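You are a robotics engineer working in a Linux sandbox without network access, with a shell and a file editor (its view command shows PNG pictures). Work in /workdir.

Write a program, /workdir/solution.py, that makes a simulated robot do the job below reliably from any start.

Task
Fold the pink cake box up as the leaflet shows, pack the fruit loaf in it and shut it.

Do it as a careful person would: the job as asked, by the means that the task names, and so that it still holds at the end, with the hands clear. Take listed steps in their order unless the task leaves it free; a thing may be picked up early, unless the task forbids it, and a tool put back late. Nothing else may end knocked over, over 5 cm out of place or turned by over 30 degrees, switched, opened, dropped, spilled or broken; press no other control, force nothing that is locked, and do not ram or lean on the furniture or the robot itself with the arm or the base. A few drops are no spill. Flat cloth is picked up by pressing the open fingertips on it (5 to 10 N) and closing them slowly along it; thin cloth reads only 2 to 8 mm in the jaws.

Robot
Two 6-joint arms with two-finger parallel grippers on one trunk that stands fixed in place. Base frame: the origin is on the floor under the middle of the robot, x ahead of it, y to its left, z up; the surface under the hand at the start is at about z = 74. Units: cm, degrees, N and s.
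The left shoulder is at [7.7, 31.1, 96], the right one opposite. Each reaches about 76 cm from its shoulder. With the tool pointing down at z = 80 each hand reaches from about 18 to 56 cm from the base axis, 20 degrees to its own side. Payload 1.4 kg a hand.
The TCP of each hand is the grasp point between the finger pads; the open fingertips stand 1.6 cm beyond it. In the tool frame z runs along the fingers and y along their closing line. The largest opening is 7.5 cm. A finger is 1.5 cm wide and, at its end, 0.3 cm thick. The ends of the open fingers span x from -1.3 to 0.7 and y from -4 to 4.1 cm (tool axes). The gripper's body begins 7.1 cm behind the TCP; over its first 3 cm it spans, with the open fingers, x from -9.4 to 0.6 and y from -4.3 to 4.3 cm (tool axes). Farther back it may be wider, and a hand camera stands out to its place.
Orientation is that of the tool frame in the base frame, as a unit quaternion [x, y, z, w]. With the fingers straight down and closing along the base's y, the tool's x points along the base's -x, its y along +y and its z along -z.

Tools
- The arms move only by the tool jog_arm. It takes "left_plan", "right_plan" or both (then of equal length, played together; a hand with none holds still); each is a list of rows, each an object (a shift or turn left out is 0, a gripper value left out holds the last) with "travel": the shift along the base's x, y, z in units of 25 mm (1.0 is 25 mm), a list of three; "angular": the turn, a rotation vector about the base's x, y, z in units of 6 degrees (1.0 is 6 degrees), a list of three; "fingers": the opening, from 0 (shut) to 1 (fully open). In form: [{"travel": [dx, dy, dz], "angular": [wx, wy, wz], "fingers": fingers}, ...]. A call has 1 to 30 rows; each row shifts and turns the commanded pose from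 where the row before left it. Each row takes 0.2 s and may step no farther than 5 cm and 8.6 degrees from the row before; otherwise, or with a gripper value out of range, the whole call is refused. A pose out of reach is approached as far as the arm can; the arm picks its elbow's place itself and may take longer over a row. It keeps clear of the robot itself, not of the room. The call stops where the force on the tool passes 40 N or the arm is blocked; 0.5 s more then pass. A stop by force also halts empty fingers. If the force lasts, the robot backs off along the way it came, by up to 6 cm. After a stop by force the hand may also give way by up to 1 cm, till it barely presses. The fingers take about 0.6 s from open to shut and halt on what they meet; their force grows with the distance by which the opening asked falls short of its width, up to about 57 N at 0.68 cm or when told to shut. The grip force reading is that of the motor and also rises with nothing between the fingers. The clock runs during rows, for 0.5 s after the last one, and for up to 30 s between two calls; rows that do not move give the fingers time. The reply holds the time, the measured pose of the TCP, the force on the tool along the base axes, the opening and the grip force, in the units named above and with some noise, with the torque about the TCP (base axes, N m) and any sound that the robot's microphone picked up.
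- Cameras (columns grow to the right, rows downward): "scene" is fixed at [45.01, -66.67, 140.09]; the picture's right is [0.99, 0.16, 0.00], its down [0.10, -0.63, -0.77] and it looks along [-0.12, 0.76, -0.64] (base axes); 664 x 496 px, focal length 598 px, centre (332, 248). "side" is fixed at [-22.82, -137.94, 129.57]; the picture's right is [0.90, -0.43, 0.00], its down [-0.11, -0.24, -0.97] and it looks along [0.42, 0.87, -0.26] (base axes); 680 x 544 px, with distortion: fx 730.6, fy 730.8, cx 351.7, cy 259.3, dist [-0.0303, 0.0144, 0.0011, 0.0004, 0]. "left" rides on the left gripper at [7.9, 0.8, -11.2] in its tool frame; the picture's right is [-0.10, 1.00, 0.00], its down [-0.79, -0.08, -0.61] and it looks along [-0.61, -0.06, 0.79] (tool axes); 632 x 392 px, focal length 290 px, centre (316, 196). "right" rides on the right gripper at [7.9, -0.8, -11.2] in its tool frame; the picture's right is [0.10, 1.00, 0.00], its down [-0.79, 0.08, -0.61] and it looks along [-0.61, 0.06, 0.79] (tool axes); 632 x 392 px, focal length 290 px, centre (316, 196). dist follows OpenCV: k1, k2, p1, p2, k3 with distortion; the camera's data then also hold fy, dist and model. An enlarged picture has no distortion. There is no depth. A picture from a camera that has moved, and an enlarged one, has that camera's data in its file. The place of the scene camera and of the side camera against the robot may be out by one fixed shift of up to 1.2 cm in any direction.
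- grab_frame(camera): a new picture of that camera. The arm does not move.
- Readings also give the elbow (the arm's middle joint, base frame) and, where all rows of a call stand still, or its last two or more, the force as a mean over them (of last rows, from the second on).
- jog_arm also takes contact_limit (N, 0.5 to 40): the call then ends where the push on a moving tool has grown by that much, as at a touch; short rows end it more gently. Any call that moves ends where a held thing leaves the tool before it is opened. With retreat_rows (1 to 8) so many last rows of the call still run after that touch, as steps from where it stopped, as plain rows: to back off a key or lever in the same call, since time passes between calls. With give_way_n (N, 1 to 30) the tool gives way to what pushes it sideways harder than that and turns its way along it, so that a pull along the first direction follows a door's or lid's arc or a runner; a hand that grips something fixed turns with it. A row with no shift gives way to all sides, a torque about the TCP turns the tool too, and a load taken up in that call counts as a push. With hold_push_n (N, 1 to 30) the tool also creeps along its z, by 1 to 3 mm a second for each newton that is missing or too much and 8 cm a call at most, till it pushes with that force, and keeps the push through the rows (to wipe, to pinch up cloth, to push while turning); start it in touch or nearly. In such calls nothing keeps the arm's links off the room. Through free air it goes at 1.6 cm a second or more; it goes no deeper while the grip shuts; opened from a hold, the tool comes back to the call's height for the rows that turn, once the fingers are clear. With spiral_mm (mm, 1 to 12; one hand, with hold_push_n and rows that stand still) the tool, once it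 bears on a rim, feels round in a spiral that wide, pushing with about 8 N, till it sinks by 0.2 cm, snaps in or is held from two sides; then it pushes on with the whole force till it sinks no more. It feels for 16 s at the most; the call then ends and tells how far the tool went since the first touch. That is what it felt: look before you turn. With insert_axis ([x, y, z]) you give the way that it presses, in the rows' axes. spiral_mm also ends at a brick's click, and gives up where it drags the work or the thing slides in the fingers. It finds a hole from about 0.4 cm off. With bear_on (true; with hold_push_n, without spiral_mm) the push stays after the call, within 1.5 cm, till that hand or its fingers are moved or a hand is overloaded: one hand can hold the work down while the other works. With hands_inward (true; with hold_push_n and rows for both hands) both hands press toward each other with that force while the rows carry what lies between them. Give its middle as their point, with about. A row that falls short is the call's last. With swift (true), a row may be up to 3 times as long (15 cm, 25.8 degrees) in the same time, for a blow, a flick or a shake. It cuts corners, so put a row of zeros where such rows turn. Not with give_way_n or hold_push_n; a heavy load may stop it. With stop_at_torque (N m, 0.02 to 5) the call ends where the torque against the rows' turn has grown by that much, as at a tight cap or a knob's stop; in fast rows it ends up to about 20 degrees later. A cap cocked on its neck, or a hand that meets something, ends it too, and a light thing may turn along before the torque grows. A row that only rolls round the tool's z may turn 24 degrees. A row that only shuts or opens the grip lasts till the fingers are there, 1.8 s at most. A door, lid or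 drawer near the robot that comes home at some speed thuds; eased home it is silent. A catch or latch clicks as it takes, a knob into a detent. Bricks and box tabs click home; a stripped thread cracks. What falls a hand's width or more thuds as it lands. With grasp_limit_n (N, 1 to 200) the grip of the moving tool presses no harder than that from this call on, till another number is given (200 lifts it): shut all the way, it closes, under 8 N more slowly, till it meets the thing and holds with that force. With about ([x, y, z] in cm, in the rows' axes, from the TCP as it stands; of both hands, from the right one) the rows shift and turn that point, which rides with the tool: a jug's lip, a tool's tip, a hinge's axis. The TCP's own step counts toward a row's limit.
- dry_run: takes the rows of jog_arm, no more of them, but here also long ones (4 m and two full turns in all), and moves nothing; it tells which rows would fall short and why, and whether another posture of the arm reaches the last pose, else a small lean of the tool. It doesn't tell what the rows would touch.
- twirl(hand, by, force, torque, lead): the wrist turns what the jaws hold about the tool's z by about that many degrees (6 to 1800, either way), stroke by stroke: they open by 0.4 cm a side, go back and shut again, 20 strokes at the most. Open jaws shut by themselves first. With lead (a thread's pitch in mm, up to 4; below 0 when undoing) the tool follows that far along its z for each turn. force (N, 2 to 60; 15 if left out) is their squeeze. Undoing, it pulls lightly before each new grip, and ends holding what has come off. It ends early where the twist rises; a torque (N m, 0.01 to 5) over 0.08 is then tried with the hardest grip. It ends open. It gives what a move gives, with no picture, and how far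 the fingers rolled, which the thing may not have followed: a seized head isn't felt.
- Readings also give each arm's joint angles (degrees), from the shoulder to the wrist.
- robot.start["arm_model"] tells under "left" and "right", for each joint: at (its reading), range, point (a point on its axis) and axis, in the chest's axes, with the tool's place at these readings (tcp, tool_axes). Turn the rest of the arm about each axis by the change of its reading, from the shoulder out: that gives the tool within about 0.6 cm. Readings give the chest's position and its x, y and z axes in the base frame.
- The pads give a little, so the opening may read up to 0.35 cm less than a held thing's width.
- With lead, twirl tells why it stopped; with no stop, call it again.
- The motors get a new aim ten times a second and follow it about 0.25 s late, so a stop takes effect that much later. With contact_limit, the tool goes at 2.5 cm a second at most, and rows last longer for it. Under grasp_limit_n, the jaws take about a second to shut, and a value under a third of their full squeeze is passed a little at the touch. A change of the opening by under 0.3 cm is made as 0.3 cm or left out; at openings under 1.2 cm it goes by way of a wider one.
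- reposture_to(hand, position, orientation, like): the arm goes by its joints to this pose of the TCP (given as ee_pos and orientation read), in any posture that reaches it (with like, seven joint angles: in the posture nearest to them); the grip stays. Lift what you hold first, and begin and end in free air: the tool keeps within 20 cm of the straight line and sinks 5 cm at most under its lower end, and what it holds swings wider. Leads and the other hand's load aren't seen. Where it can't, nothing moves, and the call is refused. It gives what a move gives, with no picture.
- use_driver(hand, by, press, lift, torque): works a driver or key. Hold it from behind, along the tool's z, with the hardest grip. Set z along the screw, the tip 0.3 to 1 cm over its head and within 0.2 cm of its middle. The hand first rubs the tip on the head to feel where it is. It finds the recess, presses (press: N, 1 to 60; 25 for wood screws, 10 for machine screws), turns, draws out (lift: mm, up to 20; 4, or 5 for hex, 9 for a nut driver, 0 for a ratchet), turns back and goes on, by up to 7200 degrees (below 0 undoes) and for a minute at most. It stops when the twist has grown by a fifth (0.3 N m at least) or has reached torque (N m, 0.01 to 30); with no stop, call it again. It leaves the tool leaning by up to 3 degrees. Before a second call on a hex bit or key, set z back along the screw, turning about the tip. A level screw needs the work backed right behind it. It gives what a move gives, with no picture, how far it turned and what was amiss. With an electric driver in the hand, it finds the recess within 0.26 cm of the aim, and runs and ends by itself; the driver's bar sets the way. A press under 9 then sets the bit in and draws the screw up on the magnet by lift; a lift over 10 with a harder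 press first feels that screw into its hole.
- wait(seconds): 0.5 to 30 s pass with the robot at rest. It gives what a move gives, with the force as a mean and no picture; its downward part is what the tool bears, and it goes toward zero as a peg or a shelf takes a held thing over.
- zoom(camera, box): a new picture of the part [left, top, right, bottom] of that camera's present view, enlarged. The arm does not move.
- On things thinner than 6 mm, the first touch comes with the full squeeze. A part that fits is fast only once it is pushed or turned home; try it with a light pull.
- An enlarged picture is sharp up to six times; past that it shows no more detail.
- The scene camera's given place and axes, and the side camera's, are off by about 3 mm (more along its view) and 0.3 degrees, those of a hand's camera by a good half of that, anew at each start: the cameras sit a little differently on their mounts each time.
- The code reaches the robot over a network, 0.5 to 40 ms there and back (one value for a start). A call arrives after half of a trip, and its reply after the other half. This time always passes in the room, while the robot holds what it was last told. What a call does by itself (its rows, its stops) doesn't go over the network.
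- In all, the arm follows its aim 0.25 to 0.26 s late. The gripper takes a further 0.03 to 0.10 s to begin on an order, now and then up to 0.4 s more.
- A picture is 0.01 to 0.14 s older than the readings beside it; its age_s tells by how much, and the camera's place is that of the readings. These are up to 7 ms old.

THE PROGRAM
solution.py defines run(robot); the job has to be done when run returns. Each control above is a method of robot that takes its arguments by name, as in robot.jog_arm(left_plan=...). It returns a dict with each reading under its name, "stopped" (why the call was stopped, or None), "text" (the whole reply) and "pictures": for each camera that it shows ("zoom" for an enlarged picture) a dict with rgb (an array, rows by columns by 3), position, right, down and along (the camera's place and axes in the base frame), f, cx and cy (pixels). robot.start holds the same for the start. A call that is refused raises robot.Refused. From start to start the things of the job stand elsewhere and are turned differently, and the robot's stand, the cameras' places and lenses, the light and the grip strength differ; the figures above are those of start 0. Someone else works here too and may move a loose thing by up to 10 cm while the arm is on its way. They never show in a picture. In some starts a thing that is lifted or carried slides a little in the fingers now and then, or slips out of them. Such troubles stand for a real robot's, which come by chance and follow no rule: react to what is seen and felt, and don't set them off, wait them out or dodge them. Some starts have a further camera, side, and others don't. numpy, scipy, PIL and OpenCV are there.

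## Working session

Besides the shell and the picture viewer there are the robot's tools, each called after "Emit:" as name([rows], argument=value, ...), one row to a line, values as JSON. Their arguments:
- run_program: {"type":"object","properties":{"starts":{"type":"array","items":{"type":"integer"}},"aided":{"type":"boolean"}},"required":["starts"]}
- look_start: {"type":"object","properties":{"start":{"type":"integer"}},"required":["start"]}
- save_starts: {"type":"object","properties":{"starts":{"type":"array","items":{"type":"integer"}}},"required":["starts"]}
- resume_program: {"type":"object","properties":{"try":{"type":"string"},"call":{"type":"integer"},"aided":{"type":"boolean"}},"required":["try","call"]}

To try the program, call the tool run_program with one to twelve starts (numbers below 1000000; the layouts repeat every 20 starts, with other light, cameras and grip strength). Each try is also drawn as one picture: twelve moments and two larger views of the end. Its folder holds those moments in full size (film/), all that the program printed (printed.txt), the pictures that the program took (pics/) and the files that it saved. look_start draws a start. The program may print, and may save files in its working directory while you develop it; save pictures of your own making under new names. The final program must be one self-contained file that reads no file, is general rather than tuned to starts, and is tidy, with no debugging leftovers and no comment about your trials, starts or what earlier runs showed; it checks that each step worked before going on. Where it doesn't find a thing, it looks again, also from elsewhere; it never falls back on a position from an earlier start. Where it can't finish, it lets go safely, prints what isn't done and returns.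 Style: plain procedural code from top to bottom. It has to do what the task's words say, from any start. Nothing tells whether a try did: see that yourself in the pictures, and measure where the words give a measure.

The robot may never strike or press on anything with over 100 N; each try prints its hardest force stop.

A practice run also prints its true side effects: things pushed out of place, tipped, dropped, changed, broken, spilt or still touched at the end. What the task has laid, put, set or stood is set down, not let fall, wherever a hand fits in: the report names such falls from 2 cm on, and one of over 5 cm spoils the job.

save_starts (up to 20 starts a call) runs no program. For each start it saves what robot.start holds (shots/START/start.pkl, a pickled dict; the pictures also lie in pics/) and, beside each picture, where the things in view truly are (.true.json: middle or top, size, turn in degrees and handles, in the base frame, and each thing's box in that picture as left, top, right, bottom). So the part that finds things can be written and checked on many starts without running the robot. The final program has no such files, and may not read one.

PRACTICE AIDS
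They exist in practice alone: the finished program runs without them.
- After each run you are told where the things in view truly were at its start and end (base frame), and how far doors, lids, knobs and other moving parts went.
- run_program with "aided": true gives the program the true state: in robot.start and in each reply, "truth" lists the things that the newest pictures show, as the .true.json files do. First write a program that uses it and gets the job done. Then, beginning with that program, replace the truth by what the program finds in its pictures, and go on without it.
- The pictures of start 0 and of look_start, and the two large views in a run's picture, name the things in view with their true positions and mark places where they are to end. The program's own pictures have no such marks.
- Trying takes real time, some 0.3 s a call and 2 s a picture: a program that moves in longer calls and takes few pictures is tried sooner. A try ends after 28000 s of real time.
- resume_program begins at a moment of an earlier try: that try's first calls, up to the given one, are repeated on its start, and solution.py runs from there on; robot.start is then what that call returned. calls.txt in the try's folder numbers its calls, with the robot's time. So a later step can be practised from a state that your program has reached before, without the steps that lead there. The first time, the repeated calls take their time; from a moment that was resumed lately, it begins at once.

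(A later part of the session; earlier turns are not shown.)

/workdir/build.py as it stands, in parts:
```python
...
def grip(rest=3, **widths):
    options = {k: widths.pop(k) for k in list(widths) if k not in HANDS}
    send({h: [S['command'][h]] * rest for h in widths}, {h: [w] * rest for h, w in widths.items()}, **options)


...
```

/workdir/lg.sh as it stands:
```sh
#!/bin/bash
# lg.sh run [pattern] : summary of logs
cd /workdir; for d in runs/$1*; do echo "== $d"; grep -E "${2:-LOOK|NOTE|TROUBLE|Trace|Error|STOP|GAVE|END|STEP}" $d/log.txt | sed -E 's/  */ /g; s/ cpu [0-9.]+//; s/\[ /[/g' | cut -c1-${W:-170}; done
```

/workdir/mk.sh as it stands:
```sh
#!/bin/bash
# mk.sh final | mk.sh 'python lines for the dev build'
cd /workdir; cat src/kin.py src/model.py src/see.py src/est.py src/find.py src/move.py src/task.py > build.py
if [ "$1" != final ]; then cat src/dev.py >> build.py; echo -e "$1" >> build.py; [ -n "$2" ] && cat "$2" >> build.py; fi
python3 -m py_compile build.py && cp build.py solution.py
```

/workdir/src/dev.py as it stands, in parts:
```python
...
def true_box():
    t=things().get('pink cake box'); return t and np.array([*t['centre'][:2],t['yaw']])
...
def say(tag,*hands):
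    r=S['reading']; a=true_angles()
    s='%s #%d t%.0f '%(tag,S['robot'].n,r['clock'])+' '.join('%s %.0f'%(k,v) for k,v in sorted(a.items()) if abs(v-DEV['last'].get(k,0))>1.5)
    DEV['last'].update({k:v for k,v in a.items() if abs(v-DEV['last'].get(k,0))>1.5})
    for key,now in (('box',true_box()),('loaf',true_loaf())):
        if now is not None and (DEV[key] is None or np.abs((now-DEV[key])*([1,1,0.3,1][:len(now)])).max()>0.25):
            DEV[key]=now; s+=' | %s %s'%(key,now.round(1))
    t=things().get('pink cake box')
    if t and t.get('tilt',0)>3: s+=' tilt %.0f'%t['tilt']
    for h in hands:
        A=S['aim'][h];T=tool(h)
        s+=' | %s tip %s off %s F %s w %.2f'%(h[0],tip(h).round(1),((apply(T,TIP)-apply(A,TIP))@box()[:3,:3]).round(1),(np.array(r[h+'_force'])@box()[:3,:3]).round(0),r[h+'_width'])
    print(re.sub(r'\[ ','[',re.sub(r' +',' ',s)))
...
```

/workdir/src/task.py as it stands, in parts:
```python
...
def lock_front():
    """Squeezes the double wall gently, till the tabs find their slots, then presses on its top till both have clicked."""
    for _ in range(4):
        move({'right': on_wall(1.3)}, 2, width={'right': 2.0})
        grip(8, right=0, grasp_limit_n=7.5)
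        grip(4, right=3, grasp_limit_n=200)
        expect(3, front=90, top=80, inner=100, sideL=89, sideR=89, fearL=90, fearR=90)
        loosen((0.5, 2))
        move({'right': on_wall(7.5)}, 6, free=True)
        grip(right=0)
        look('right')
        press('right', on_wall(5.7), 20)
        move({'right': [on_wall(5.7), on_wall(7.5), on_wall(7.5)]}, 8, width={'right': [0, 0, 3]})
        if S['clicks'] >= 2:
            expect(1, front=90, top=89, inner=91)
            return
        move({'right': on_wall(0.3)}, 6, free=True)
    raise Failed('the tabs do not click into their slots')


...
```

```bash
cd /workdir && cut -c1-200 runs/065_start5/log.txt | sed -n '24,110p'
```

```text
 m press:875 #168 t310 | l tip [-3.3 3.5 -0.1] off [-0.3 0.6 -0.3] F [0. 0. 24.] w 0.00
 m roll_front:1149 #169 t313 front 85 inner 4 top 5 | r tip [-2.9 -5.4 7.3] off [-0.3 -0.4 -0.2] F [0. -3. -1.] w 0.00
 m roll:1138 #170 t315 fearL 98 fearR 100 front 91 inner 12 top 21 | r tip [-3. -4.5 6.9] off [-0.4 0.4 -0.4] F [-0. -7. 3.] w 2.88
 m roll:1138 #171 t316 fearL 99 fearR 103 top 48 | r tip [-2.9 -3.9 5.8] off [-0.3 0.6 -0.5] F [-4. -4. 5.] w 4.06
 m roll:1138 #172 t318 fearL 96 fearR 96 front 89 sideL 88 sideR 88 top 83 | r tip [-2.9 -4. 4.1] off [-0.3 0.1 -0.9] F [-4. -1. 6.] w 4.83
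 m roll:1138 #173 t319 fearL 91 fearR 91 inner 31 sideL 90 sideR 90 top 98 | r tip [-3. -4.5 2.9] off [-0.4 -0.6 -1.2] F [-4. -1. 8.] w 4.54
 m let_go:880 #174 t321 inner 34 | l tip [-2.8 2.9 1.2] off [0.2 0. -0. ] F [-0. -0. -2.] w 0.00
 m roll_front:1153 #175 t323 inner 36 | l tip [-3. 16.1 9.8] off [-0. 0.1 -0.2] F [-4. 3. -1.] w 0.00
 m roll:1138 #176 t325 inner 43 | r tip [-3. -4.2 2.3] off [-0.4 -0.3 -1.5] F [-4. -1. 5.] w 3.90
 m roll:1138 #177 t327 inner 50 | box [38.3 -3.5 1. ] | r tip [-3. -4.4 2.3] off [-0.4 -0.5 -1.2] F [-5. -3. 3.] w 2.88
 m roll:1138 #178 t328 inner 56 | box [38.4 -3.2 1. ] | r tip [-2.9 -4.3 2.3] off [-0.3 -0.3 -0.5] F [-5. -4. 2.] w 2.50
 m roll:1138 #179 t330 inner 55 | r tip [-2.8 -4.1 1.9] off [-0.2 -0.3 0.2] F [-1. -2. 6.] w 2.85
 m roll:1138 #180 t331 inner 57 | r tip [-2.8 -3.9 1. ] off [-0.2 -0.2 0.3] F [-1. -2. 6.] w 3.17
 m roll_front:1156 #181 t332 inner 61 | r tip [-2.5 -4.4 0.4] off [0.1 0.4 0.1] F [4. 5. 3.] w 2.98
  NOTE 182 stopped in row 4 (right hand): the held thing left the tool; the commanded pose is now the measured one
 m lock_front:1163 #183 t335 inner 91 top 78 | r tip [-2.9 -4.5 1.3] off [-0.3 0.3 0. ] F [1. -0. -3.] w 1.89
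 g lock_front:1164 #184 t337 inner 98 top 74 | box [38.5 -2.9 1. ] | r tip [-2.7 -4.3 1.7] off [-0.1 0.5 0.4] F [3. 1. -3.] w 1.60
 g lock_front:1165 #185 t343 front 88 inner 81 | box [38.5 -3.4 1. ] | r tip [-2.7 -4.3 1.8] off [-0.1 0.5 0.5] F [1. -1. 0.] w 3.04
 m lock_front:1168 #186 t345 inner 78 | box [38.4 -4. 1. ] tilt 12 | r tip [-2.9 -4.5 7.6] off [-0.3 0.3 0.1] F [-0. -0. -3.] w 3.01
 g lock_front:1169 #187 t347 inner 92 top 78 | box [38.3 -3.4 0. ] tilt 11 | r tip [-3. -4.5 7.7] off [-0.4 0.2 0.2] F [-0. -0. -3.] w 1.54
LOOK 6 lock_front:1170 #188 agree 50/100 err [ 0.8 -0.2 -0.7] bearL -0/-6 bearR -0/-9 inner 100/92 sideL 96/90 cpu 0.1
 m press:874 #189 t348 | box [38.9 -3.6 -1. ] tilt 11 | r tip [-2.9 -4.4 6.6] off [-0.3 0.3 0.3] F [-1. 1. 2.] w 1.54
 m press:875 #190 t350 bearR -8 front 90 inner 106 sideL 89 sideR 89 top 74 | box [38.7 -4.1 -1. ] | r tip [-3.1 -5.7 2.1] off [-0.5 -0.9 -3.6] F [-1. -0. 4.] w 0.86
 m lock_front:1172 #191 t353 inner 108 top 70 | box [39.2 -3.8 0. ] | r tip [-2.7 -4.8 7.7] off [-0.1 -0. 0.2] F [-0. 1. -3.] w 3.04
 m lock_front:1176 #192 t355 | r tip [-2.7 -4.6 0.6] off [-0.1 0.2 0.3] F [1. 0. 2.] w 3.04
 m lock_front:1163 #193 t356 | box [39.2 -3.6 -1. ] | r tip [-2.8 -4.7 1.3] off [-0.2 0.1 0. ] F [-0. 0. -3.] w 2.05
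 g lock_front:1164 #194 t359 inner 107 top 73 | box [39.2 -3.1 -1. ] | r tip [-2.8 -4.6 1.6] off [-0.2 0.1 0.3] F [-1. -1. 0.] w 0.90
 g lock_front:1165 #195 t361 inner 103 top 76 | r tip [-2.6 -4.6 1.6] off [-0. 0.2 0.3] F [2. 1. -3.] w 2.98
 m lock_front:1168 #196 t363 | r tip [-3. -4.8 7.6] off [-0.4 -0.1 0.1] F [-0. -0. -3.] w 2.98
 g lock_front:1169 #197 t364 | r tip [-3. -4.9 7.6] off [-0.4 -0.1 0.1] F [1. -0. -3.] w 0.00
LOOK 7 lock_front:1170 #198 agree 99/114 err [ 0.3 -0.1 -0.1] bearL -0/-6 bearR -0/-8 top 80/76 cpu 0.1
 m press:874 #199 t365 | r tip [-3.1 -4.7 6.1] off [-0.5 0. -0.2] F [-5. -4. 1.] w 0.00
  NOTE 200 heard: click, click
 m press:875 #200 t367 inner 89 top 90 | r tip [-2.7 -4.6 5.4] off [-0.1 0.1 -0.3] F [1. 1. 23.] w 0.00
 m lock_front:1172 #201 t370 | r tip [-2.8 -4.6 7.7] off [-0.2 0.2 0.2] F [-0. -0. -3.] w 3.01
STEP 8 turn the left back ear in #201 t370
 t hold_front:974 #203 t372 
LOOK 8 hold_front:975 #204 agree 91/105 err [ 0.3 -0.1 -0. ] bearL -0/-6 bearR -0/-8 cpu 0.1
 m hold_front:976 #205 t374 | r tip [-2.7 -4.4 3.6] off [-0.1 0.3 0.2] F [0. 0. 2.] w 3.01
 g hold_front:978 #208 t377 | box [39.3 -2.8 -1. ] | r tip [-2.7 -4.9 3.5] off [-0.1 -0.1 0.1] F [-5. -3. -0.] w 0.90
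 t hold_front:981 #211 t381 
 m slide_held:945 #212 t382 | box [40.8 -7.3 -2. ] | r tip [-1. -9.2 3.5] off [0.1 0.2 0.1] F [5. 4. -2.] w 0.90
LOOK 9 hold_front:983 #215 agree 84/98 err [ 0.2 -0.4 -0.2] bearL -0/-6 bearR -0/-8 cpu 0.1
 t fold_back_ear:1197 #218 t390 
 m fold_back_ear:1198 #219 t394 bearL 153 | l tip [-5.6 2.2 4. ] off [-1.1 -0.3 0.2] F [5. -0. -1.] w 0.00
 w fold_back_ear:1199 #220 t402 | box [40.9 -7.6 -1. ]
 m fold_back_ear:1200 #221 t405 bearL 91 | l tip [-7. 8.7 7.6] off [-0.1 0.1 -0.2] F [-0. -1. -3.] w 0.00
LOOK 10 fold_back_ear:1202 #222 agree 106/110 err [ 0.2 -0.3 -0.9] bearR -0/-8 cpu 0.5
STEP 9 turn the right back ear in #222 t405
 t fold_back_ear:1197 #225 t410 | box [40.9 -7.6 -2. ]
 m fold_back_ear:1198 #226 t414 bearR 155 | l tip [5.6 2. 5.1] off [1.1 -0.5 1.3] F [-6. 3. 3.] w 0.00
 w fold_back_ear:1199 #227 t422 
 m fold_back_ear:1200 #228 t425 bearR 92 | l tip [7.1 8.7 7.5] off [0.3 0.1 -0.3] F [-1. -0. -2.] w 0.00
LOOK 11 fold_back_ear:1202 #229 agree 111/111 err [ 0.2 -0.3  0.1]  cpu 0.5
STEP 10 fold the back wall up #229 t425
 t raise_back:1212 #232 t430 
 m raise_back:1213 #233 t432 | box [40.9 -9.1 -2. ] tilt 37 | r tip [-2.7 -7.2 2.9] off [0. -0.3 -0. ] F [0. -0. 2.] w 0.90
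 m raise_back:1215 #234 t438 back 90 lid 7 | box [40.8 -8.2 -2. ] | r tip [-2.9 -5.1 3.5] off [-0.2 -0.4 0.1] F [-5. -5. 1.] w 0.90 | l tip [-2.1 4.5 8.5] off [-0.1 0.4 -0.4] F [-4. 5. 2.] w 0.00
 w raise_back:1216 #235 t446 
 m raise_back:1217 #236 t450 back 47 lid 1 | l tip [-2. 23.3 8.4] off [-0. 0. -0.1] F [-4. -2. 1.] w 0.00
 g raise_back:1218 #237 t452 | r tip [-2.8 -5.1 3.5] off [-0.1 -0.4 0.1] F [0. 1. 0.] w 2.98
 m raise_back:1219 #238 t453 | r tip [-2.2 -5.1 8.2] off [0.4 -0.3 0.2] F [-0. 0. -3.] w 2.98
 t raise_back:1222 #240 t456 
LOOK 12 raise_back:1223 #242 agree 57/58 94/95 err [ 0.2 -0.2 -0. ]  cpu 0.7
STEP 11 fold the left wing in #242 t456
 t hold_front:974 #244 t459 
LOOK 14 hold_front:975 #245 agree 109/109 err [ 0.2 -0.2  0. ]  cpu 0.1
 m hold_front:976 #246 t461 | r tip [-2.6 -5. 3.3] off [0. -0.3 -0.1] F [0. 0. 2.] w 2.98
 g hold_front:978 #250 t465 back 45 inner 92 | box [40.9 -7.8 -2. ] | r tip [-2.6 -4.7 3.4] off [-0. 0. -0.] F [0. 1. 4.] w 0.90
 t hold_front:981 #253 t469 
 m slide_held:945 #254 t471 | box [48.3 -9.2 18. ] | r tip [6.5 -6.5 3.6] off [-0.1 0.3 0.2] F [-9. -3. 0.] w 0.90
LOOK 15 hold_front:983 #258 agree 83/85 err [ 0.  -0.  -0.2]  cpu 0.1
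 t fold_wing:1236 #262 t484 | box [48. -9.6 18. ]
LOOK 16 fold_wing:1237 #264 agree 16/18 83/85 err [ 0.1 -0.  -0.2]  cpu 0.2
 m fold_wing:1239 #265 t487 | l tip [-10.5 12.5 8.5] off [-0. 0.3 -0.3] F [-2. 4. 0.] w 5.06
 g pinch_card:868 #266 t488 wingL 12 | l tip [-10.3 12.1 8.8] off [0.1 -0.1 0. ] F [-2. 4. 2.] w 0.19
 m fold_wing:1241 #267 t494 flap -15 wingL 155 | box [47.8 -9.5 19. ] | l tip [-4.2 12.2 9. ] off [-0. -0.1 0.2] F [0. 0. 2.] w 0.19
 w fold_wing:1242 #268 t503 
 m fold_wing:1243 #269 t506 back 41 flap -5 lid 3 wingL 93 | l tip [-7.1 10.7 10.5] off [-0. -0.1 0.2] F [3. -2. 1.] w 0.19
 g fold_wing:1244 #270 t507 lid 0 | box [47.8 -9.6 18. ] | l tip [-7. 10.8 10.5] off [0.1 -0. 0.2] F [2. -3. 0.] w 3.01
 m fold_wing:1245 #271 t509 | l tip [-7. 16.4 15.9] off [0.1 0.1 0.2] F [3. -4. -0.] w 3.01
LOOK 18 fold_wing:1248 #273 agree 49/77 79/85 err [0.2 0.  0.6] flap -0/-5 cpu 0.9
STEP 12 fold the right wing in #273 t509
 t hold_front:981 #276 t516 
 m slide_held:945 #277 t518 | box [38.9 -9.2 24. ] | r tip [-10.5 -2. 3.5] off [-0. -0.1 0.1] F [6. 0. -1.] w 0.90
LOOK 20 hold_front:983 #281 agree 79/85 err [ 0.2 -0.2 -0.6] flap -0/-5 cpu 0.1
 t fold_wing:1236 #284 t526 
```

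```bash
cd /workdir; cut -c1-190 runs/065_start5/log.txt | sed -n '/STEP 13/,$p'
```

```text
STEP 13 fold the flap in #295 t551
 t hold_front:981 #298 t558 | box [38.8 -9.1 24. ]
 m slide_held:945 #299 t560 | box [38.7 -2.7 -14. ] | r tip [-2.7 3.9 3.5] off [-0.2 0.2 0.1] F [-6. -1. -0.] w 0.90
LOOK 25 hold_front:983 #301 agree 81/82 err [ 0.3 -0.3 -0.4] flap -0/-8 wingL 88/92 wingR 98/93 cpu 0.1
 t fold_flap:1259 #304 t565 | box [38.8 -2.7 -15. ]
LOOK 26 fold_flap:1260 #306 agree 61/75 82/82 err [ 0.2 -0.2 -0.5] flap -0/-8 wingL 89/92 wingR 98/93 cpu 0.3
 m fold_flap:1262 #307 t568 lid -1 | l tip [-0.9 17. 11.1] off [0.1 0.5 -0.2] F [0. 0. 2.] w 4.00
 g pinch_card:868 #308 t569 flap 12 lid 2 | l tip [-0.8 16.8 11.2] off [0.2 0.3 -0.1] F [1. 2. 3.] w 0.19
 g leave_front:987 #309 t571 top 88 | r tip [-2.6 -5. 3.5] off [-0. -0.1 0.1] F [1. -0. 1.] w 2.98
 m leave_front:988 #310 t574 | r tip [-2.8 -20.9 12.2] off [-0.2 0.1 0.2] F [4. 3. -0.] w 2.98
 m fold_flap:1265 #311 t578 flap 108 lid 4 tilt 19 | l tip [-0.9 17.1 7.4] off [0.1 -0.4 -0. ] F [-4. 4. 1.] w 0.19
 w fold_flap:1266 #312 t587 tilt 19
 m fold_flap:1267 #313 t588 flap 68 lid 1 | box [38.7 -3.1 -15. ] | l tip [-0.9 15.4 11.3] off [0.1 0.1 -0.2] F [5. -2. -0.] w 0.19
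 g fold_flap:1268 #314 t590 flap 63 | l tip [-1. 15.2 11.1] off [-0. -0.1 -0.4] F [5. -3. 0.] w 3.01
 m fold_flap:1269 #315 t591 | l tip [-1.2 13.7 16.1] off [-0.2 0.1 -0.8] F [-2. 2. -1.] w 3.01
 t fold_flap:1272 #317 t595 
LOOK 28 fold_flap:1273 #319 agree 77/80 90/99 err [-0.  -0.1 -0. ] wingR 97/93 cpu 0.8
STEP 14 pack the loaf #319 t595
 t pack_loaf:1414 #322 t600 
LOAF 30 scene [ 53.1 -24.3   3.5  11.5] err [3.  0.8 3.5]
LOAF 31 right [ 49.  -24.9   0.6   1.6] err [-1.1  0.2  0.6]
LOAF 32 side [ 50.1 -25.8 179.2   0.8] err [ 0.  -0.7 -0.8]
 t take_loaf:1358 #328 t604 
LOAF 33 right [ 50.1 -25.3 179.8   1.3] err [-0.  -0.2 -0.2]
 m take_loaf:1368 #333 t610 | r tip [15.7 -18.4 0.8] off [-0.4 0.1 -0.2] F [2. -0. 2.] w 7.49
 g take_loaf:1370 #337 t616 | loaf [50.1 -25.1 -180. 1.5] | r tip [16.1 -18.7 0.7] off [0. -0.2 -0.3] F [4. 2. 0.] w 4.42
 m pack_loaf:1417 #338 t620 | loaf [36.6 -14.4 165. 3. ] | r tip [0.2 -11.5 2.2] off [-0.2 0. -0.2] F [4. 3. -3.] w 4.42
 m pack_loaf:1419 #339 t623 | loaf [38.9 -2.8 165. 8.2] | r tip [-0.7 0.2 7.4] off [-0.1 0.1 -0.5] F [-4. -7. -2.] w 4.42
 m put_loaf:1382 #343 t628 | loaf [38.7 -2.9 165. 1.9] | r tip [-0.7 0.2 1. ] off [-0.1 0.1 -0.3] F [1. 1. 0.] w 4.42
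 g put_loaf:1383 #344 t629 | r tip [-0.8 0.2 1. ] off [-0.2 0.1 -0.3] F [0. -2. 2.] w 5.73
 m put_loaf:1385 #345 t631 | r tip [-0.8 0.1 9.4] off [-0.2 -0. 0.1] F [1. -1. -3.] w 5.73
 t loaf_is_in:1403 #347 t633 
LOOK 34 loaf_is_in:1404 #348 agree 96/98 err [ 0.  -0.2 -0.1] wingR 97/93 cpu 0.1
LOAF 35 right [ 38.7  -3.2 164.5   1.1] err [-0.  -0.3 -0.5]
STEP 15 shut the lid #348 t633
 t hold_front:974 #350 t636 
LOOK 36 hold_front:975 #351 agree 105/115 err [ 0.1 -0.2  0. ] wingR 97/93 cpu 0.1
 m hold_front:976 #352 t638 | r tip [-2.8 -4.8 3.5] off [-0.2 -0. 0.1] F [-1. 1. 1.] w 2.94
 g hold_front:978 #356 t642 | r tip [-2.8 -4.8 3.5] off [-0.2 -0. 0.1] F [-0. 1. -0.] w 0.90
 t shut_lid:1307 #359 t648 
LOOK 37 shut_lid:1308 #361 agree 31/33 81/81 err [ 0.1 -0.2 -0. ] wingR 97/93 cpu 0.3
 m shut_lid:1310 #362 t651 | l tip [-1. 16.8 10.1] off [-0.2 -0. -0.1] F [2. 3. -1.] w 5.60
 m bring:1301 #363 t653 back 58 flap 77 lid 2 | l tip [-1.2 12.6 12. ] off [-0.3 -0.2 -0.3] F [5. 2. -1.] w 5.60
 m bring:1301 #364 t654 back 66 flap 96 lid 5 | l tip [-1.2 9.7 12.7] off [-0.3 -0.1 -0.4] F [5. 2. -0.] w 4.54
 m bring:1301 #365 t656 back 74 flap 102 lid 7 | l tip [-1.1 7.5 13.1] off [-0.3 0.1 -0.4] F [-0. 2. -0.] w 4.26
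 g leave_front:987 #366 t657 | r tip [-2.7 -4.9 3.6] off [-0.2 -0.1 0.2] F [1. 0. -3.] w 2.98
 m leave_front:988 #367 t660 | r tip [-2.5 -21. 12.3] off [0.1 -0. 0.3] F [3. 3. -0.] w 2.98
 t shut_lid:1314 #369 t663 
 m bring:1301 #370 t664 back 89 flap 104 lid 9 | l tip [-1. 3.5 13.1] off [-0.2 -0. -0.4] F [-5. 1. 2.] w 3.97
 m bring:1301 #371 t666 lid 21 | l tip [-1. 1.7 12.6] off [-0.2 0.2 -0.2] F [-5. 2. 3.] w 3.97
 m bring:1301 #372 t667 lid 42 | l tip [-0.9 0. 11.1] off [-0. 0.2 -0.3] F [-5. 3. 2.] w 3.97
 m bring:1301 #373 t669 back 84 bearL 89 bearR 89 flap 96 lid 64 | loaf [38.7 -2.8 164. 1.8] | l tip [-1. -1. 8.9] off [-0.2 0.1 -0.2] F [-5. 4. 1.] w 3.97
 m bring:1301 #376 t672 flap 100 lid 72 | l tip [-1. -1.5 8. ] off [-0.2 -0.3 -0. ] F [-6. 3. 2.] w 3.42
 m bring:1301 #378 t674 back 86 flap 96 lid 76 wingL 91 | box [38.9 -2.3 -15. ] | loaf [38.9 -2.3 164. 1.8] | l tip [-1. -1.2 7.3] off [-0.2 0.2 0.3] F [-5. 5. 2.] w 3.71
 m shut_lid:1319 #380 t678 back 90 flap 86 lid 94 | l tip [-1.4 -1.3 6. ] off [-0.6 1.2 -0.2] F [0. -0. 18.] w 5.82
 w shut_lid:1320 #381 t687 
 m let_go:880 #382 t690 back 88 | l tip [-1.2 -2.6 14.8] off [-0.3 -0.1 -0.4] F [-1. 1. -2.] w 5.82
 t shut_lid:1324 #384 t693 
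LOOK 39 shut_lid:1325 #386 agree 37/47 39/43 err [-0.1 -0.1  0.2] bearR 93/90 lid 90/94 wingR 97/92 cpu 0.7
FINISHED
END back 88 bearL 90 bearR 90 fearL 90 fearR 90 flap 86 front 90 inner 92 lid 94 sideL 90 sideR 90 top 87 wingL 91 wingR 92 box [ 38.7  -2.5 -15. ] loaf [ 38.7  -2.4 164.    1.8] t693
```

View /workdir/runs/065_start5/film.png

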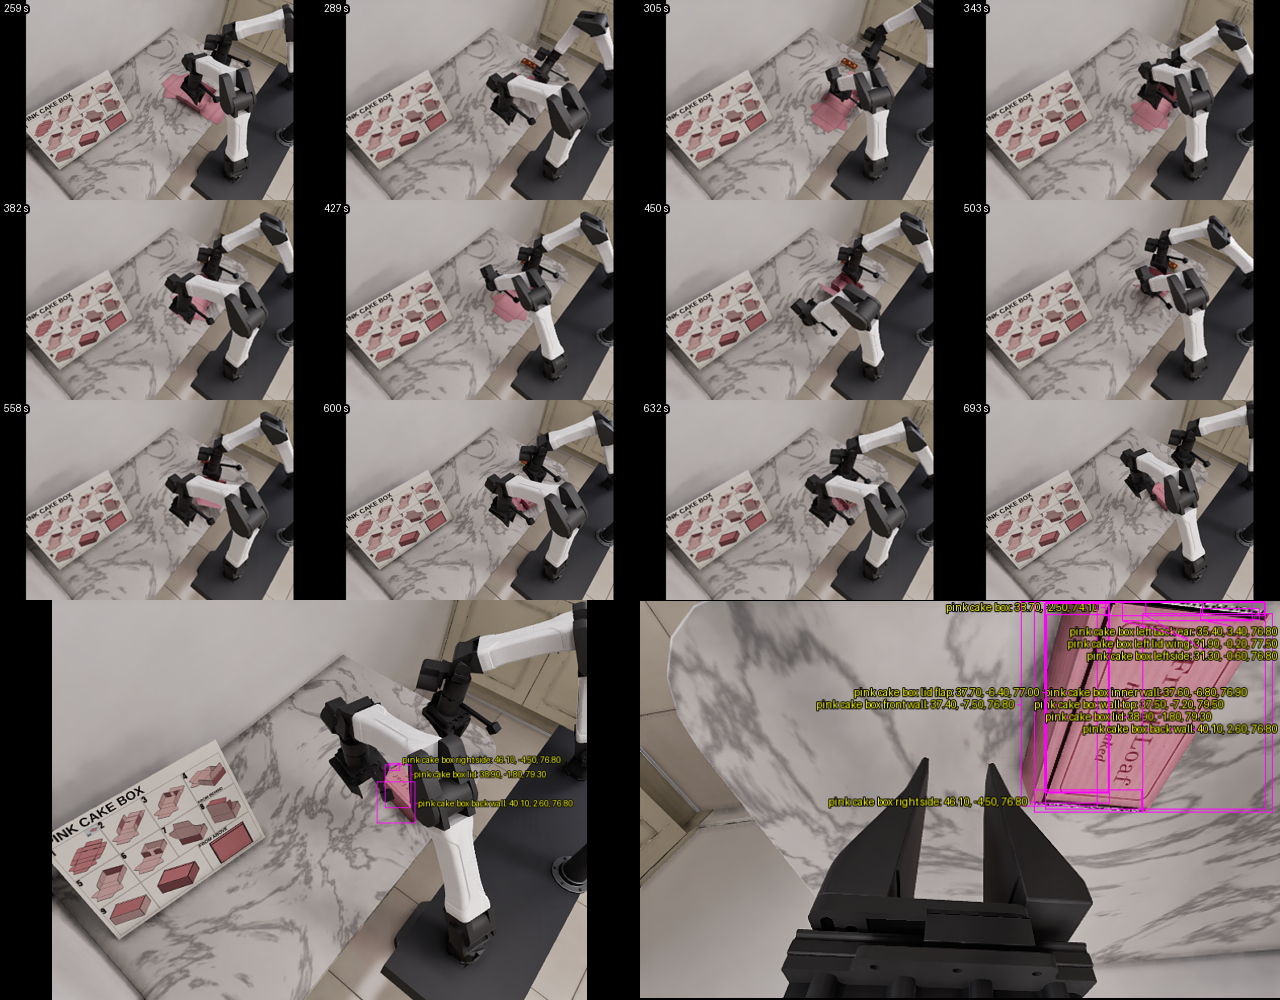

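```bash
cd /workdir && python3 - <<'E'
p='src/task.py'; s=open(p).read()
s=s.replace('''        grip(8, right=0, grasp_limit_n=7.5)
        grip(4, right=3, grasp_limit_n=200)
''','''        for width in (1.65, 1.3, 0.95, 0.6, 1.3, 3):
            grip(2, right=width)
''')
open(p,'w').write(s)
p='src/dev.py'; s=open(p).read()
s=s.replace('''    for key,now in (('box',true_box())''','''    if 'lock_front' in tag: s+=' <%.1f %.1f %.1f>'%(a['front'],a['top'],a['inner'])
    for key,now in (('box',true_box())''')
open(p,'w').write(s)
E
./mk.sh "DEV.update(retry=False)"
```

```text
(no output)
```

Emit:
run_program(starts=[7,12,0,3], aided=true)

```text
start 7: the program ran to its end; ended at 187 s after 102 calls; force stops 0; side effects: none; picture: runs/066_start7/film.png
truly, at the start (base frame, cm): pink cake box middle [41.9, 6.2, 74.1], turned -88.0 degrees; fruit loaf middle [43.1, -11.9, 75.5], turned 178.0 degrees; pink cake box inside top [42.0, 6.2, 74.3], turned -88.0 degrees; pink cake box left front ear middle [33.7, 16.1, 74.1], turned to -0.0 degrees (shut 90.0, open 0.0); pink cake box wall top middle [31.1, 5.7, 74.1], turned to -0.0 degrees (shut 90.0, open 0.0); pink cake box inner wall middle [28.1, 5.6, 74.1], turned to 0.0 degrees (shut 90.0, open 0.0); pink cake box front wall middle [34.0, 5.8, 74.1], turned to -0.0 degrees (shut 90.0, open 0.0); pink cake box right front ear middle [34.6, -4.5, 74.1], turned to -0.0 degrees (shut 90.0, open 0.0); pink cake box left side middle [41.4, 16.5, 74.1], turned to -0.0 degrees (shut 90.0, open 0.0); pink cake box right side middle [42.3, -4.1, 74.1], turned to -0.0 degrees (shut 90.0, open 0.0); pink cake box left back ear middle [49.2, 16.8, 74.1], turned to 0.0 degrees (shut 90.0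, open 0.0); pink cake box back wall middle [49.7, 6.5, 74.1], turned to -0.0 degrees (shut 90.0, open 0.0); pink cake box right back ear middle [50.1, -3.8, 74.1], turned to 0.0 degrees (shut 90.0, open 0.0); pink cake box left lid wing middle [56.8, 15.8, 74.1], turned to 0.0 degrees (shut 90.0, open 0.0); pink cake box lid middle [57.0, 6.8, 74.1], turned to -0.0 degrees (shut 90.0, open 0.0); pink cake box right lid wing middle [57.6, -2.2, 74.1], turned to 0.0 degrees (shut 90.0, open 0.0)
truly, at the end (base frame, cm): pink cake box middle [40.2, 0.5, 74.2], turned -91.0 degrees; fruit loaf middle [49.3, -26.2, 75.5], turned 179.0 degrees; pink cake box inside top [40.4, 0.5, 74.3], turned -91.0 degrees; pink cake box right side middle [40.1, -7.4, 76.8], turned to 84.8 degrees (shut 90.0, open 0.0); pink cake box left front ear middle [32.7, 8.9, 76.8], turned to -5.7 degrees (shut 90.0, open 0.0); pink cake box left side middle [40.4, 8.4, 76.8], turned to 84.6 degrees (shut 90.0, open 0.0); pink cake box right front ear middle [35.2, -4.3, 77.1], turned to 88.7 degrees (shut 90.0, open 0.0); pink cake box right back ear middle [47.8, -7.7, 76.8], turned to -3.6 degrees (shut 90.0, open 0.0); pink cake box left back ear middle [48.2, 8.5, 76.8], turned to -5.6 degrees (shut 90.0, open 0.0); pink cake box front wall middle [32.4, 0.7, 74.2], turned to 0.1 degrees (shut 90.0, open 0.0); pink cake box wall top middle [29.4, 0.8, 74.2], turned to 0.1 degrees (shut 90.0, open 0.0); pink cake box inner wall middle [26.5, 0.8, 74.2], turned to 0.1 degrees (shut 90.0, open 0.0); pink cake box back wall middle [48.1, 0.3, 74.2], turned to -0.0 degrees (shut 90.0, open 0.0); pink cake box right lid wing middle [55.4, -8.8, 74.2], turned to 0.0 degrees (shut 90.0, open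 0.0); pink cake box left lid wing middle [55.8, 9.2, 74.2], turned to 0.0 degrees (shut 90.0, open 0.0); pink cake box lid middle [55.4, 0.2, 74.2], turned to 0.1 degrees (shut 90.0, open 0.0)
truly, parts that move: pink cake box left front ear turns from 90 (shut) to 0 (open) degrees: -0 at the start, -17.6 to 0.1 on the way, -5.7 at the end; pink cake box wall top turns from 90 (shut) to 0 (open) degrees: -0 at the start, -0 to 0.1 on the way, 0.1 at the end; pink cake box inner wall turns from 90 (shut) to 0 (open) degrees: 0 at the start, 0 to 0.1 on the way, 0.1 at the end; pink cake box front wall turns from 90 (shut) to 0 (open) degrees: -0 at the start, -0.6 to 0.1 on the way, 0.1 at the end; pink cake box right front ear turns from 90 (shut) to 0 (open) degrees: -0 at the start, -16.1 to 149.5 on the way, 88.7 at the end; pink cake box left side turns from 90 (shut) to 0 (open) degrees: -0 at the start, -0 to 142.6 on the way, 84.6 at the end; pink cake box right side turns from 90 (shut) to 0 (open) degrees: -0 at the start, -0 to 142.1 on the way, 84.8 at the end; pink cake box left back ear turns from 90 (shut) to 0 (open) degrees: 0 at the start, -17.6 to 0.1 on the way, -5.6 at the end

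start 12: the program ran to its end; ended at 520 s after 294 calls; force stops 0; side effects: cake box front is still touched; cake box inner is still touched; box leaflet is still touched; picture: runs/066_start12/film.png
truly, at the start (base frame, cm): pink cake box middle [33.1, 9.8, 74.1], turned -123.0 degrees; fruit loaf middle [35.7, -21.8, 75.5], turned -139.0 degrees; pink cake box inside top [33.2, 9.7, 74.3], turned -123.0 degrees; pink cake box front wall middle [26.5, 14.0, 74.1], turned to -0.0 degrees (shut 90.0, open 0.0); pink cake box wall top middle [24.0, 15.6, 74.1], turned to -0.0 degrees (shut 90.0, open 0.0); pink cake box left side middle [38.7, 18.4, 74.1], turned to -0.0 degrees (shut 90.0, open 0.0); pink cake box left front ear middle [32.2, 22.6, 74.1], turned to -0.0 degrees (shut 90.0, open 0.0); pink cake box back wall middle [39.7, 5.5, 74.1], turned to -0.0 degrees (shut 90.0, open 0.0); pink cake box inner wall middle [21.5, 17.2, 74.1], turned to -0.0 degrees (shut 90.0, open 0.0); pink cake box right side middle [27.5, 1.1, 74.1], turned to -0.0 degrees (shut 90.0, open 0.0); pink cake box right front ear middle [21.0, 5.3, 74.1], turned to -0.0 degrees (shut 90.0, open 0.0); pink cake box left back ear middle [45.2, 14.2, 74.1], turned to 0.0 degrees (shut 90.0, open 0.0); pink cake box right lid wing middle [41.1, -6.1, 74.1], turned to 0.0 degrees (shut 90.0, open 0.0); pink cake box right back ear middle [34.0, -3.1, 74.1], turned to 0.0 degrees (shut 90.0, open 0.0); pink cake box lid middle [45.8, 1.6, 74.1], turned to -0.0 degrees (shut 90.0, open 0.0); pink cake box left lid wing middle [50.9, 9.0, 74.1], turned to 0.0 degrees (shut 90.0, open 0.0)
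truly, at the end (base frame, cm): pink cake box middle [39.3, -8.7, 74.2], turned 25.0 degrees; fruit loaf middle [50.0, -25.2, 75.5], turned -180.0 degrees; pink cake box inside top [39.3, -8.5, 74.3], turned 25.0 degrees; pink cake box wall top middle [41.4, -13.1, 79.5], turned to 88.5 degrees (shut 90.0, open 0.0); pink cake box left front ear middle [37.1, -15.1, 76.8], turned to 89.6 degrees (shut 90.0, open 0.0); pink cake box inner wall middle [41.2, -12.8, 76.9], turned to 92.0 degrees (shut 90.0, open 0.0); pink cake box front wall middle [41.5, -13.4, 76.8], turned to 89.5 degrees (shut 90.0, open 0.0); pink cake box right lid wing middle [42.1, 6.7, 80.9], turned to 0.4 degrees (shut 90.0, open 0.0); pink cake box left side middle [32.4, -11.9, 76.8], turned to 89.2 degrees (shut 90.0, open 0.0); pink cake box right front ear middle [45.7, -11.1, 76.9], turned to 89.6 degrees (shut 90.0, open 0.0); pink cake box left back ear middle [33.1, -6.5, 76.8], turned to 94.4 degrees (shut 90.0, open 0.0); pink cake box right side middle [46.3, -5.4, 76.8], turned to 89.2 degrees (shut 90.0, open 0.0); pink cake box right back ear middle [41.6, -2.2, 76.9], turned to 88.2 degrees (shut 90.0, open 0.0); pink cake box back wall middle [36.3, -2.2, 75.9], turned to 41.5 degrees (shut 90.0, open 0.0); pink cake box lid flap middle [31.9, 7.4, 85.3], turned to -1.3 degrees (shut 90.0, open 0.0); pink cake box lid middle [34.0, 2.8, 80.8], turned to 0.2 degrees (shut 90.0, open 0.0)
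truly, parts that move: pink cake box front wall turns from 90 (shut) to 0 (open) degrees: -0 at the start, -0.8 to 91.8 on the way, 89.5 at the end; pink cake box wall top turns from 90 (shut) to 0 (open) degrees: -0 at the start, -0 to 96.9 on the way, 88.5 at the end; pink cake box left side turns from 90 (shut) to 0 (open) degrees: -0 at the start, -0 to 142.7 on the way, 89.2 at the end; pink cake box left front ear turns from 90 (shut) to 0 (open) degrees: -0 at the start, -17.9 to 147.6 on the way, 89.6 at the end; pink cake box back wall turns from 90 (shut) to 0 (open) degrees: -0 at the start, -2.6 to 90.5 on the way, 41.5 at the end; pink cake box inner wall turns from 90 (shut) to 0 (open) degrees: -0 at the start, -0 to 106.3 on the way, 92 at the end; pink cake box right side turns from 90 (shut) to 0 (open) degrees: -0 at the start, -0 to 143 on the way, 89.2 at the end; pink cake box right front ear turns from 90 (shut) to 0 (open) degrees: -0 at the start, -18.9 to 149.6 on the way, 89.6 at the end

start 0: the program ran to its end; ended at 130 s after 87 calls; force stops 1, the hardest at 40 N; side effects: cake box is still touched; picture: runs/066_start0/film.png
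truly, at the start (base frame, cm): pink cake box middle [44.7, 6.9, 74.1], turned -161.0 degrees; fruit loaf middle [41.9, -23.2, 75.5], turned -143.0 degrees; pink cake box inside top [44.7, 6.8, 74.3], turned -161.0 degrees; pink cake box right lid wing middle [41.2, -10.5, 74.1], turned to 0.0 degrees (shut 90.0, open 0.0); pink cake box right back ear middle [37.5, -3.8, 74.1], turned to 0.0 degrees (shut 90.0, open 0.0); pink cake box lid flap middle [51.8, -13.8, 74.1], turned to -0.0 degrees (shut 90.0, open 0.0); pink cake box lid middle [49.6, -7.4, 74.1], turned to -0.0 degrees (shut 90.0, open 0.0); pink cake box right side middle [34.9, 3.6, 74.1], turned to -0.0 degrees (shut 90.0, open 0.0); pink cake box back wall middle [47.2, -0.5, 74.1], turned to -0.0 degrees (shut 90.0, open 0.0); pink cake box inner wall middle [40.2, 19.9, 74.1], turned to 0.0 degrees (shut 90.0, open 0.0); pink cake box left lid wing middle [58.2, -4.7, 74.1], turned to 0.0 degrees (shut 90.0, open 0.0); pink cake box right front ear middle [32.4, 10.9, 74.1], turned to -0.0 degrees (shut 90.0, open 0.0); pink cake box wall top middle [41.2, 17.1, 74.1], turned to -0.0 degrees (shut 90.0, open 0.0); cake box leaflet middle [71.5, 38.3, 87.3], turned -76.0 degrees; pink cake box left back ear middle [56.9, 2.9, 74.1], turned to 0.0 degrees (shut 90.0, open 0.0); pink cake box front wall middle [42.1, 14.3, 74.1], turned to -0.0 degrees (shut 90.0, open 0.0)
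truly, at the end (base frame, cm): pink cake box middle [39.3, 0.2, 74.1], turned -91.0 degrees; fruit loaf middle [48.9, -25.7, 75.5], turned -180.0 degrees; pink cake box inside top [39.5, 0.2, 74.3], turned -91.0 degrees; pink cake box right side middle [39.1, -9.4, 76.0], turned to 42.8 degrees (shut 90.0, open 0.0); pink cake box left side middle [39.5, 10.5, 74.2], turned to 0.0 degrees (shut 90.0, open 0.0); pink cake box front wall middle [31.5, 0.3, 74.2], turned to 0.0 degrees (shut 90.0, open 0.0); pink cake box right front ear middle [31.4, -9.3, 76.0], turned to 0.1 degrees (shut 90.0, open 0.0); pink cake box left front ear middle [31.7, 10.6, 74.2], turned to 0.0 degrees (shut 90.0, open 0.0); pink cake box wall top middle [28.5, 0.4, 74.2], turned to -0.1 degrees (shut 90.0, open 0.0); pink cake box back wall middle [47.1, 0.0, 74.2], turned to 0.0 degrees (shut 90.0, open 0.0); pink cake box right back ear middle [46.9, -9.6, 76.0], turned to 0.1 degrees (shut 90.0, open 0.0); pink cake box left back ear middle [47.2, 10.3, 74.2], turned to 0.1 degrees (shut 90.0, open 0.0); pink cake box inner wall middle [25.5, 0.4, 74.2], turned to 0.1 degrees (shut 90.0, open 0.0); pink cake box lid middle [54.4, -0.1, 74.2], turned to -0.0 degrees (shut 90.0, open 0.0); pink cake box left lid wing middle [54.8, 8.9, 74.2], turned to 0.0 degrees (shut 90.0, open 0.0); pink cake box right lid wing middle [54.5, -9.1, 74.2], turned to 0.0 degrees (shut 90.0, open 0.0)
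truly, parts that move: pink cake box right lid wing turns from 90 (shut) to 0 (open) degrees: 0 at the start, 0 to 0 on the way, 0 at the end; pink cake box right back ear turns from 90 (shut) to 0 (open) degrees: 0 at the start, 0 to 0.1 on the way, 0.1 at the end; pink cake box lid flap turns from 90 (shut) to 0 (open) degrees: -0 at the start, -0 to -0 on the way, 0 at the end; pink cake box lid turns from 90 (shut) to 0 (open) degrees: -0 at the start, -0 to -0 on the way, -0 at the end; pink cake box right side turns from 90 (shut) to 0 (open) degrees: -0 at the start, -0 to 42.8 on the way, 42.8 at the end; pink cake box back wall turns from 90 (shut) to 0 (open) degrees: -0 at the start, -0 to -0 on the way, 0 at the end; pink cake box inner wall turns from 90 (shut) to 0 (open) degrees: 0 at the start, 0 to 0.1 on the way, 0.1 at the end; pink cake box left lid wing turns from 90 (shut) to 0 (open) degrees: 0 at the start, 0 to 0 on the way, 0 at the end

start 3: the program ran to its end; ended at 558 s after 305 calls; force stops 0; side effects: cake box front is still touched; cake box inner is still touched; picture: runs/066_start3/film.png
truly, at the start (base frame, cm): pink cake box middle [32.2, 19.6, 74.1], turned -97.0 degrees; fruit loaf middle [32.7, -8.4, 75.5], turned 124.0 degrees; pink cake box inside top [32.3, 19.6, 74.3], turned -97.0 degrees; pink cake box left side middle [33.3, 29.8, 74.1], turned to -0.0 degrees (shut 90.0, open 0.0); pink cake box left front ear middle [25.6, 30.7, 74.1], turned to -0.0 degrees (shut 90.0, open 0.0); pink cake box front wall middle [24.4, 20.5, 74.1], turned to -0.0 degrees (shut 90.0, open 0.0); pink cake box right side middle [31.0, 9.3, 74.1], turned to -0.0 degrees (shut 90.0, open 0.0); pink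 cake box wall top middle [21.4, 20.8, 74.1], turned to -0.0 degrees (shut 90.0, open 0.0); pink cake box right front ear middle [23.3, 10.2, 74.1], turned to -0.0 degrees (shut 90.0, open 0.0); pink cake box left back ear middle [41.0, 28.9, 74.1], turned to 0.0 degrees (shut 90.0, open 0.0); pink cake box inner wall middle [18.5, 21.2, 74.1], turned to -0.0 degrees (shut 90.0, open 0.0); pink cake box back wall middle [39.9, 18.7, 74.1], turned to -0.0 degrees (shut 90.0, open 0.0); pink cake box right back ear middle [38.7, 8.5, 74.1], turned to 0.0 degrees (shut 90.0, open 0.0); pink cake box left lid wing middle [48.4, 26.8, 74.1], turned to 0.0 degrees (shut 90.0, open 0.0); pink cake box lid middle [47.2, 17.9, 74.1], turned to -0.0 degrees (shut 90.0, open 0.0); pink cake box right lid wing middle [46.4, 8.9, 74.1], turned to 0.0 degrees (shut 90.0, open 0.0)
truly, at the end (base frame, cm): pink cake box middle [39.0, -3.0, 74.2], turned -16.0 degrees; fruit loaf middle [50.4, -25.0, 75.5], turned 0.0 degrees; pink cake box inside top [39.1, -2.8, 74.3], turned -16.0 degrees; pink cake box wall top middle [37.7, -7.7, 79.5], turned to 89.2 degrees (shut 90.0, open 0.0); pink cake box left front ear middle [33.1, -6.4, 76.8], turned to 89.6 degrees (shut 90.0, open 0.0); pink cake box lid flap middle [44.1, 15.1, 84.0], turned to -7.9 degrees (shut 90.0, open 0.0); pink cake box inner wall middle [37.8, -7.4, 76.8], turned to 91.3 degrees (shut 90.0, open 0.0); pink cake box front wall middle [37.6, -8.0, 76.8], turned to 89.5 degrees (shut 90.0, open 0.0); pink cake box left side middle [31.6, -0.9, 76.8], turned to 89.4 degrees (shut 90.0, open 0.0); pink cake box right front ear middle [42.3, -9.0, 76.8], turned to 89.6 degrees (shut 90.0, open 0.0); pink cake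 box lid middle [42.6, 9.6, 80.2], turned to -0.7 degrees (shut 90.0, open 0.0); pink cake box left lid wing middle [35.5, 10.7, 81.7], turned to 92.6 degrees (shut 90.0, open 0.0); pink cake box left back ear middle [35.7, 2.8, 76.8], turned to 91.6 degrees (shut 90.0, open 0.0); pink cake box right lid wing middle [49.2, 6.8, 81.7], turned to 91.9 degrees (shut 90.0, open 0.0); pink cake box right side middle [46.4, -5.1, 76.8], turned to 89.3 degrees (shut 90.0, open 0.0); pink cake box right back ear middle [45.0, 0.5, 76.9], turned to 86.4 degrees (shut 90.0, open 0.0)
truly, parts that move: pink cake box left side turns from 90 (shut) to 0 (open) degrees: -0 at the start, -0 to 144.5 on the way, 89.4 at the end; pink cake box left front ear turns from 90 (shut) to 0 (open) degrees: -0 at the start, -22.9 to 145.4 on the way, 89.6 at the end; pink cake box front wall turns from 90 (shut) to 0 (open) degrees: -0 at the start, -0 to 91.5 on the way, 89.5 at the end; pink cake box right side turns from 90 (shut) to 0 (open) degrees: -0 at the start, -0 to 142.5 on the way, 89.3 at the end; pink cake box wall top turns from 90 (shut) to 0 (open) degrees: -0 at the start, -0 to 97 on the way, 89.2 at the end; pink cake box right front ear turns from 90 (shut) to 0 (open) degrees: -0 at the start, -17.3 to 149.3 on the way, 89.6 at the end; pink cake box left back ear turns from 90 (shut) to 0 (open) degrees: 0 at the start, -22.8 to 154.8 on the way, 91.6 at the end; pink cake box inner wall turns from 90 (shut) to 0 (open) degrees: -0 at the start, -0 to 108.2 on the way, 91.3 at the end
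```

```bash
cd /workdir; ./lg.sh 066 'TROUBLE|Trace|END|click'; grep -h "lock_front" runs/066*/log.txt | sed -E 's/ off .* F / F /; s/ (fear|side|bear)[LR] -?[0-9]+//g; s/ (front|top|inner) [0-9]+//g' | cut -c1-130
```

```text
== runs/066_start0
TROUBLE fold_side (1,) stopped in row 5 (right hand): the force on the tool passed its limit at 40 N (the readings are from after the stop); the commanded pose is now the
== runs/066_start12
 NOTE 208 heard: click, click
TROUBLE fold_wing (1,) the fingers missed the wing #291
== runs/066_start3
 NOTE 197 heard: click, click
TROUBLE fold_flap () the fingers missed the flap #302
== runs/066_start7
TROUBLE fold_front_ear (-1,) the right hand does not reach [48.8 -3.5 82.6] #99
 m lock_front:1163 #195 t347 <89.0 77.9 91.3> | r tip [-2.8 -4.5 1.1] F [2. -0. -2.] w 1.90
 g lock_front:1165 #197 t348 <89.2 73.9 98.2> | box [39.2 -2.2 6. ] | r tip [-2.8 -4.6 1.3] F [-1. -1. -2.] w 1.60
 g lock_front:1165 #199 t350 <89.7 70.6 106.3> | r tip [-2.8 -4.6 1.3] F [-1. -2. -3.] w 1.17
 g lock_front:1165 #200 t352 <89.7 77.2 102.6> | box [39.2 -1.8 6. ] | r tip [-2.8 -4.6 1.4] F [2. 1. 0.] w 0.97
 g lock_front:1165 #201 t353 <89.7 77.9 102.5> | r tip [-2.8 -4.6 1.4] F [-1. -1. -0.] w 0.87
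 g lock_front:1165 #202 t354 <89.6 78.1 100.9> | r tip [-2.8 -4.6 1.4] F [-0. -1. -3.] w 1.28
 g lock_front:1165 #203 t355 <89.6 78.1 100.9> | r tip [-2.8 -4.6 1.4] F [0. -1. -3.] w 2.98
 m lock_front:1168 #204 t357 <89.6 78.1 100.9> | r tip [-2.8 -4.6 7.4] F [-0. -0. -3.] w 2.98
 g lock_front:1169 #205 t358 <89.6 78.1 100.9> | r tip [-2.8 -4.6 7.5] F [2. -0. -2.] w 0.00
LOOK 43 lock_front:1170 #206 agree 102/115 err [-0.7  0.1  0.4]/-6/-7 cpu 0.1
 m lock_front:1172 #209 t364 <89.5 90.0 89.2> | r tip [-2.8 -4.6 7.5] F [1. -0. -2.] w 2.99
 m lock_front:1163 #183 t338 <88.9 78.7 90.1> | r tip [-2.5 -4.3 1.2] F [2. 2. -4.] w 1.96
 g lock_front:1165 #185 t341 <89.3 73.3 99.2> | box [38.3 -2.2 5. ] | r tip [-2.5 -4.4 1.3] F [2. 2. -3.] w 1.57
 g lock_front:1165 #187 t343 <89.6 70.6 105.5> | r tip [-2.6 -4.4 1.4] F [-0. -0. -3.] w 1.26
 g lock_front:1165 #189 t346 <89.7 75.8 103.9> | box [38.3 -1.8 4. ] | r tip [-2.5 -4.3 1.4] F [1. 0. 0.] w 0.98
 g lock_front:1165 #190 t347 <89.7 76.7 103.6> | r tip [-2.5 -4.4 1.4] F [2. 1. -1.] w 0.88
 g lock_front:1165 #191 t348 <89.6 77.1 101.9> | r tip [-2.5 -4.3 1.5] F [3. 2. -2.] w 1.29
 g lock_front:1165 #192 t349 <89.6 77.1 101.9> | r tip [-2.5 -4.3 1.5] F [1. 1. -2.] w 2.97
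 m lock_front:1168 #193 t351 <89.6 77.1 101.9> | r tip [-2.7 -4.5 7.4] F [-0. 0. -2.] w 2.97
 g lock_front:1169 #194 t352 <89.6 77.1 101.9> | r tip [-2.7 -4.5 7.4] F [1. 1. -2.] w 0.00
LOOK 39 lock_front:1170 #195 agree 97/112 err [0.3 0.1 0.1]/-10/-5 cpu 0.1
 m lock_front:1172 #198 t358 <89.5 90.7 88.6> | r tip [-2.7 -4.6 7.6] F [0. -0. -4.] w 3.01
```

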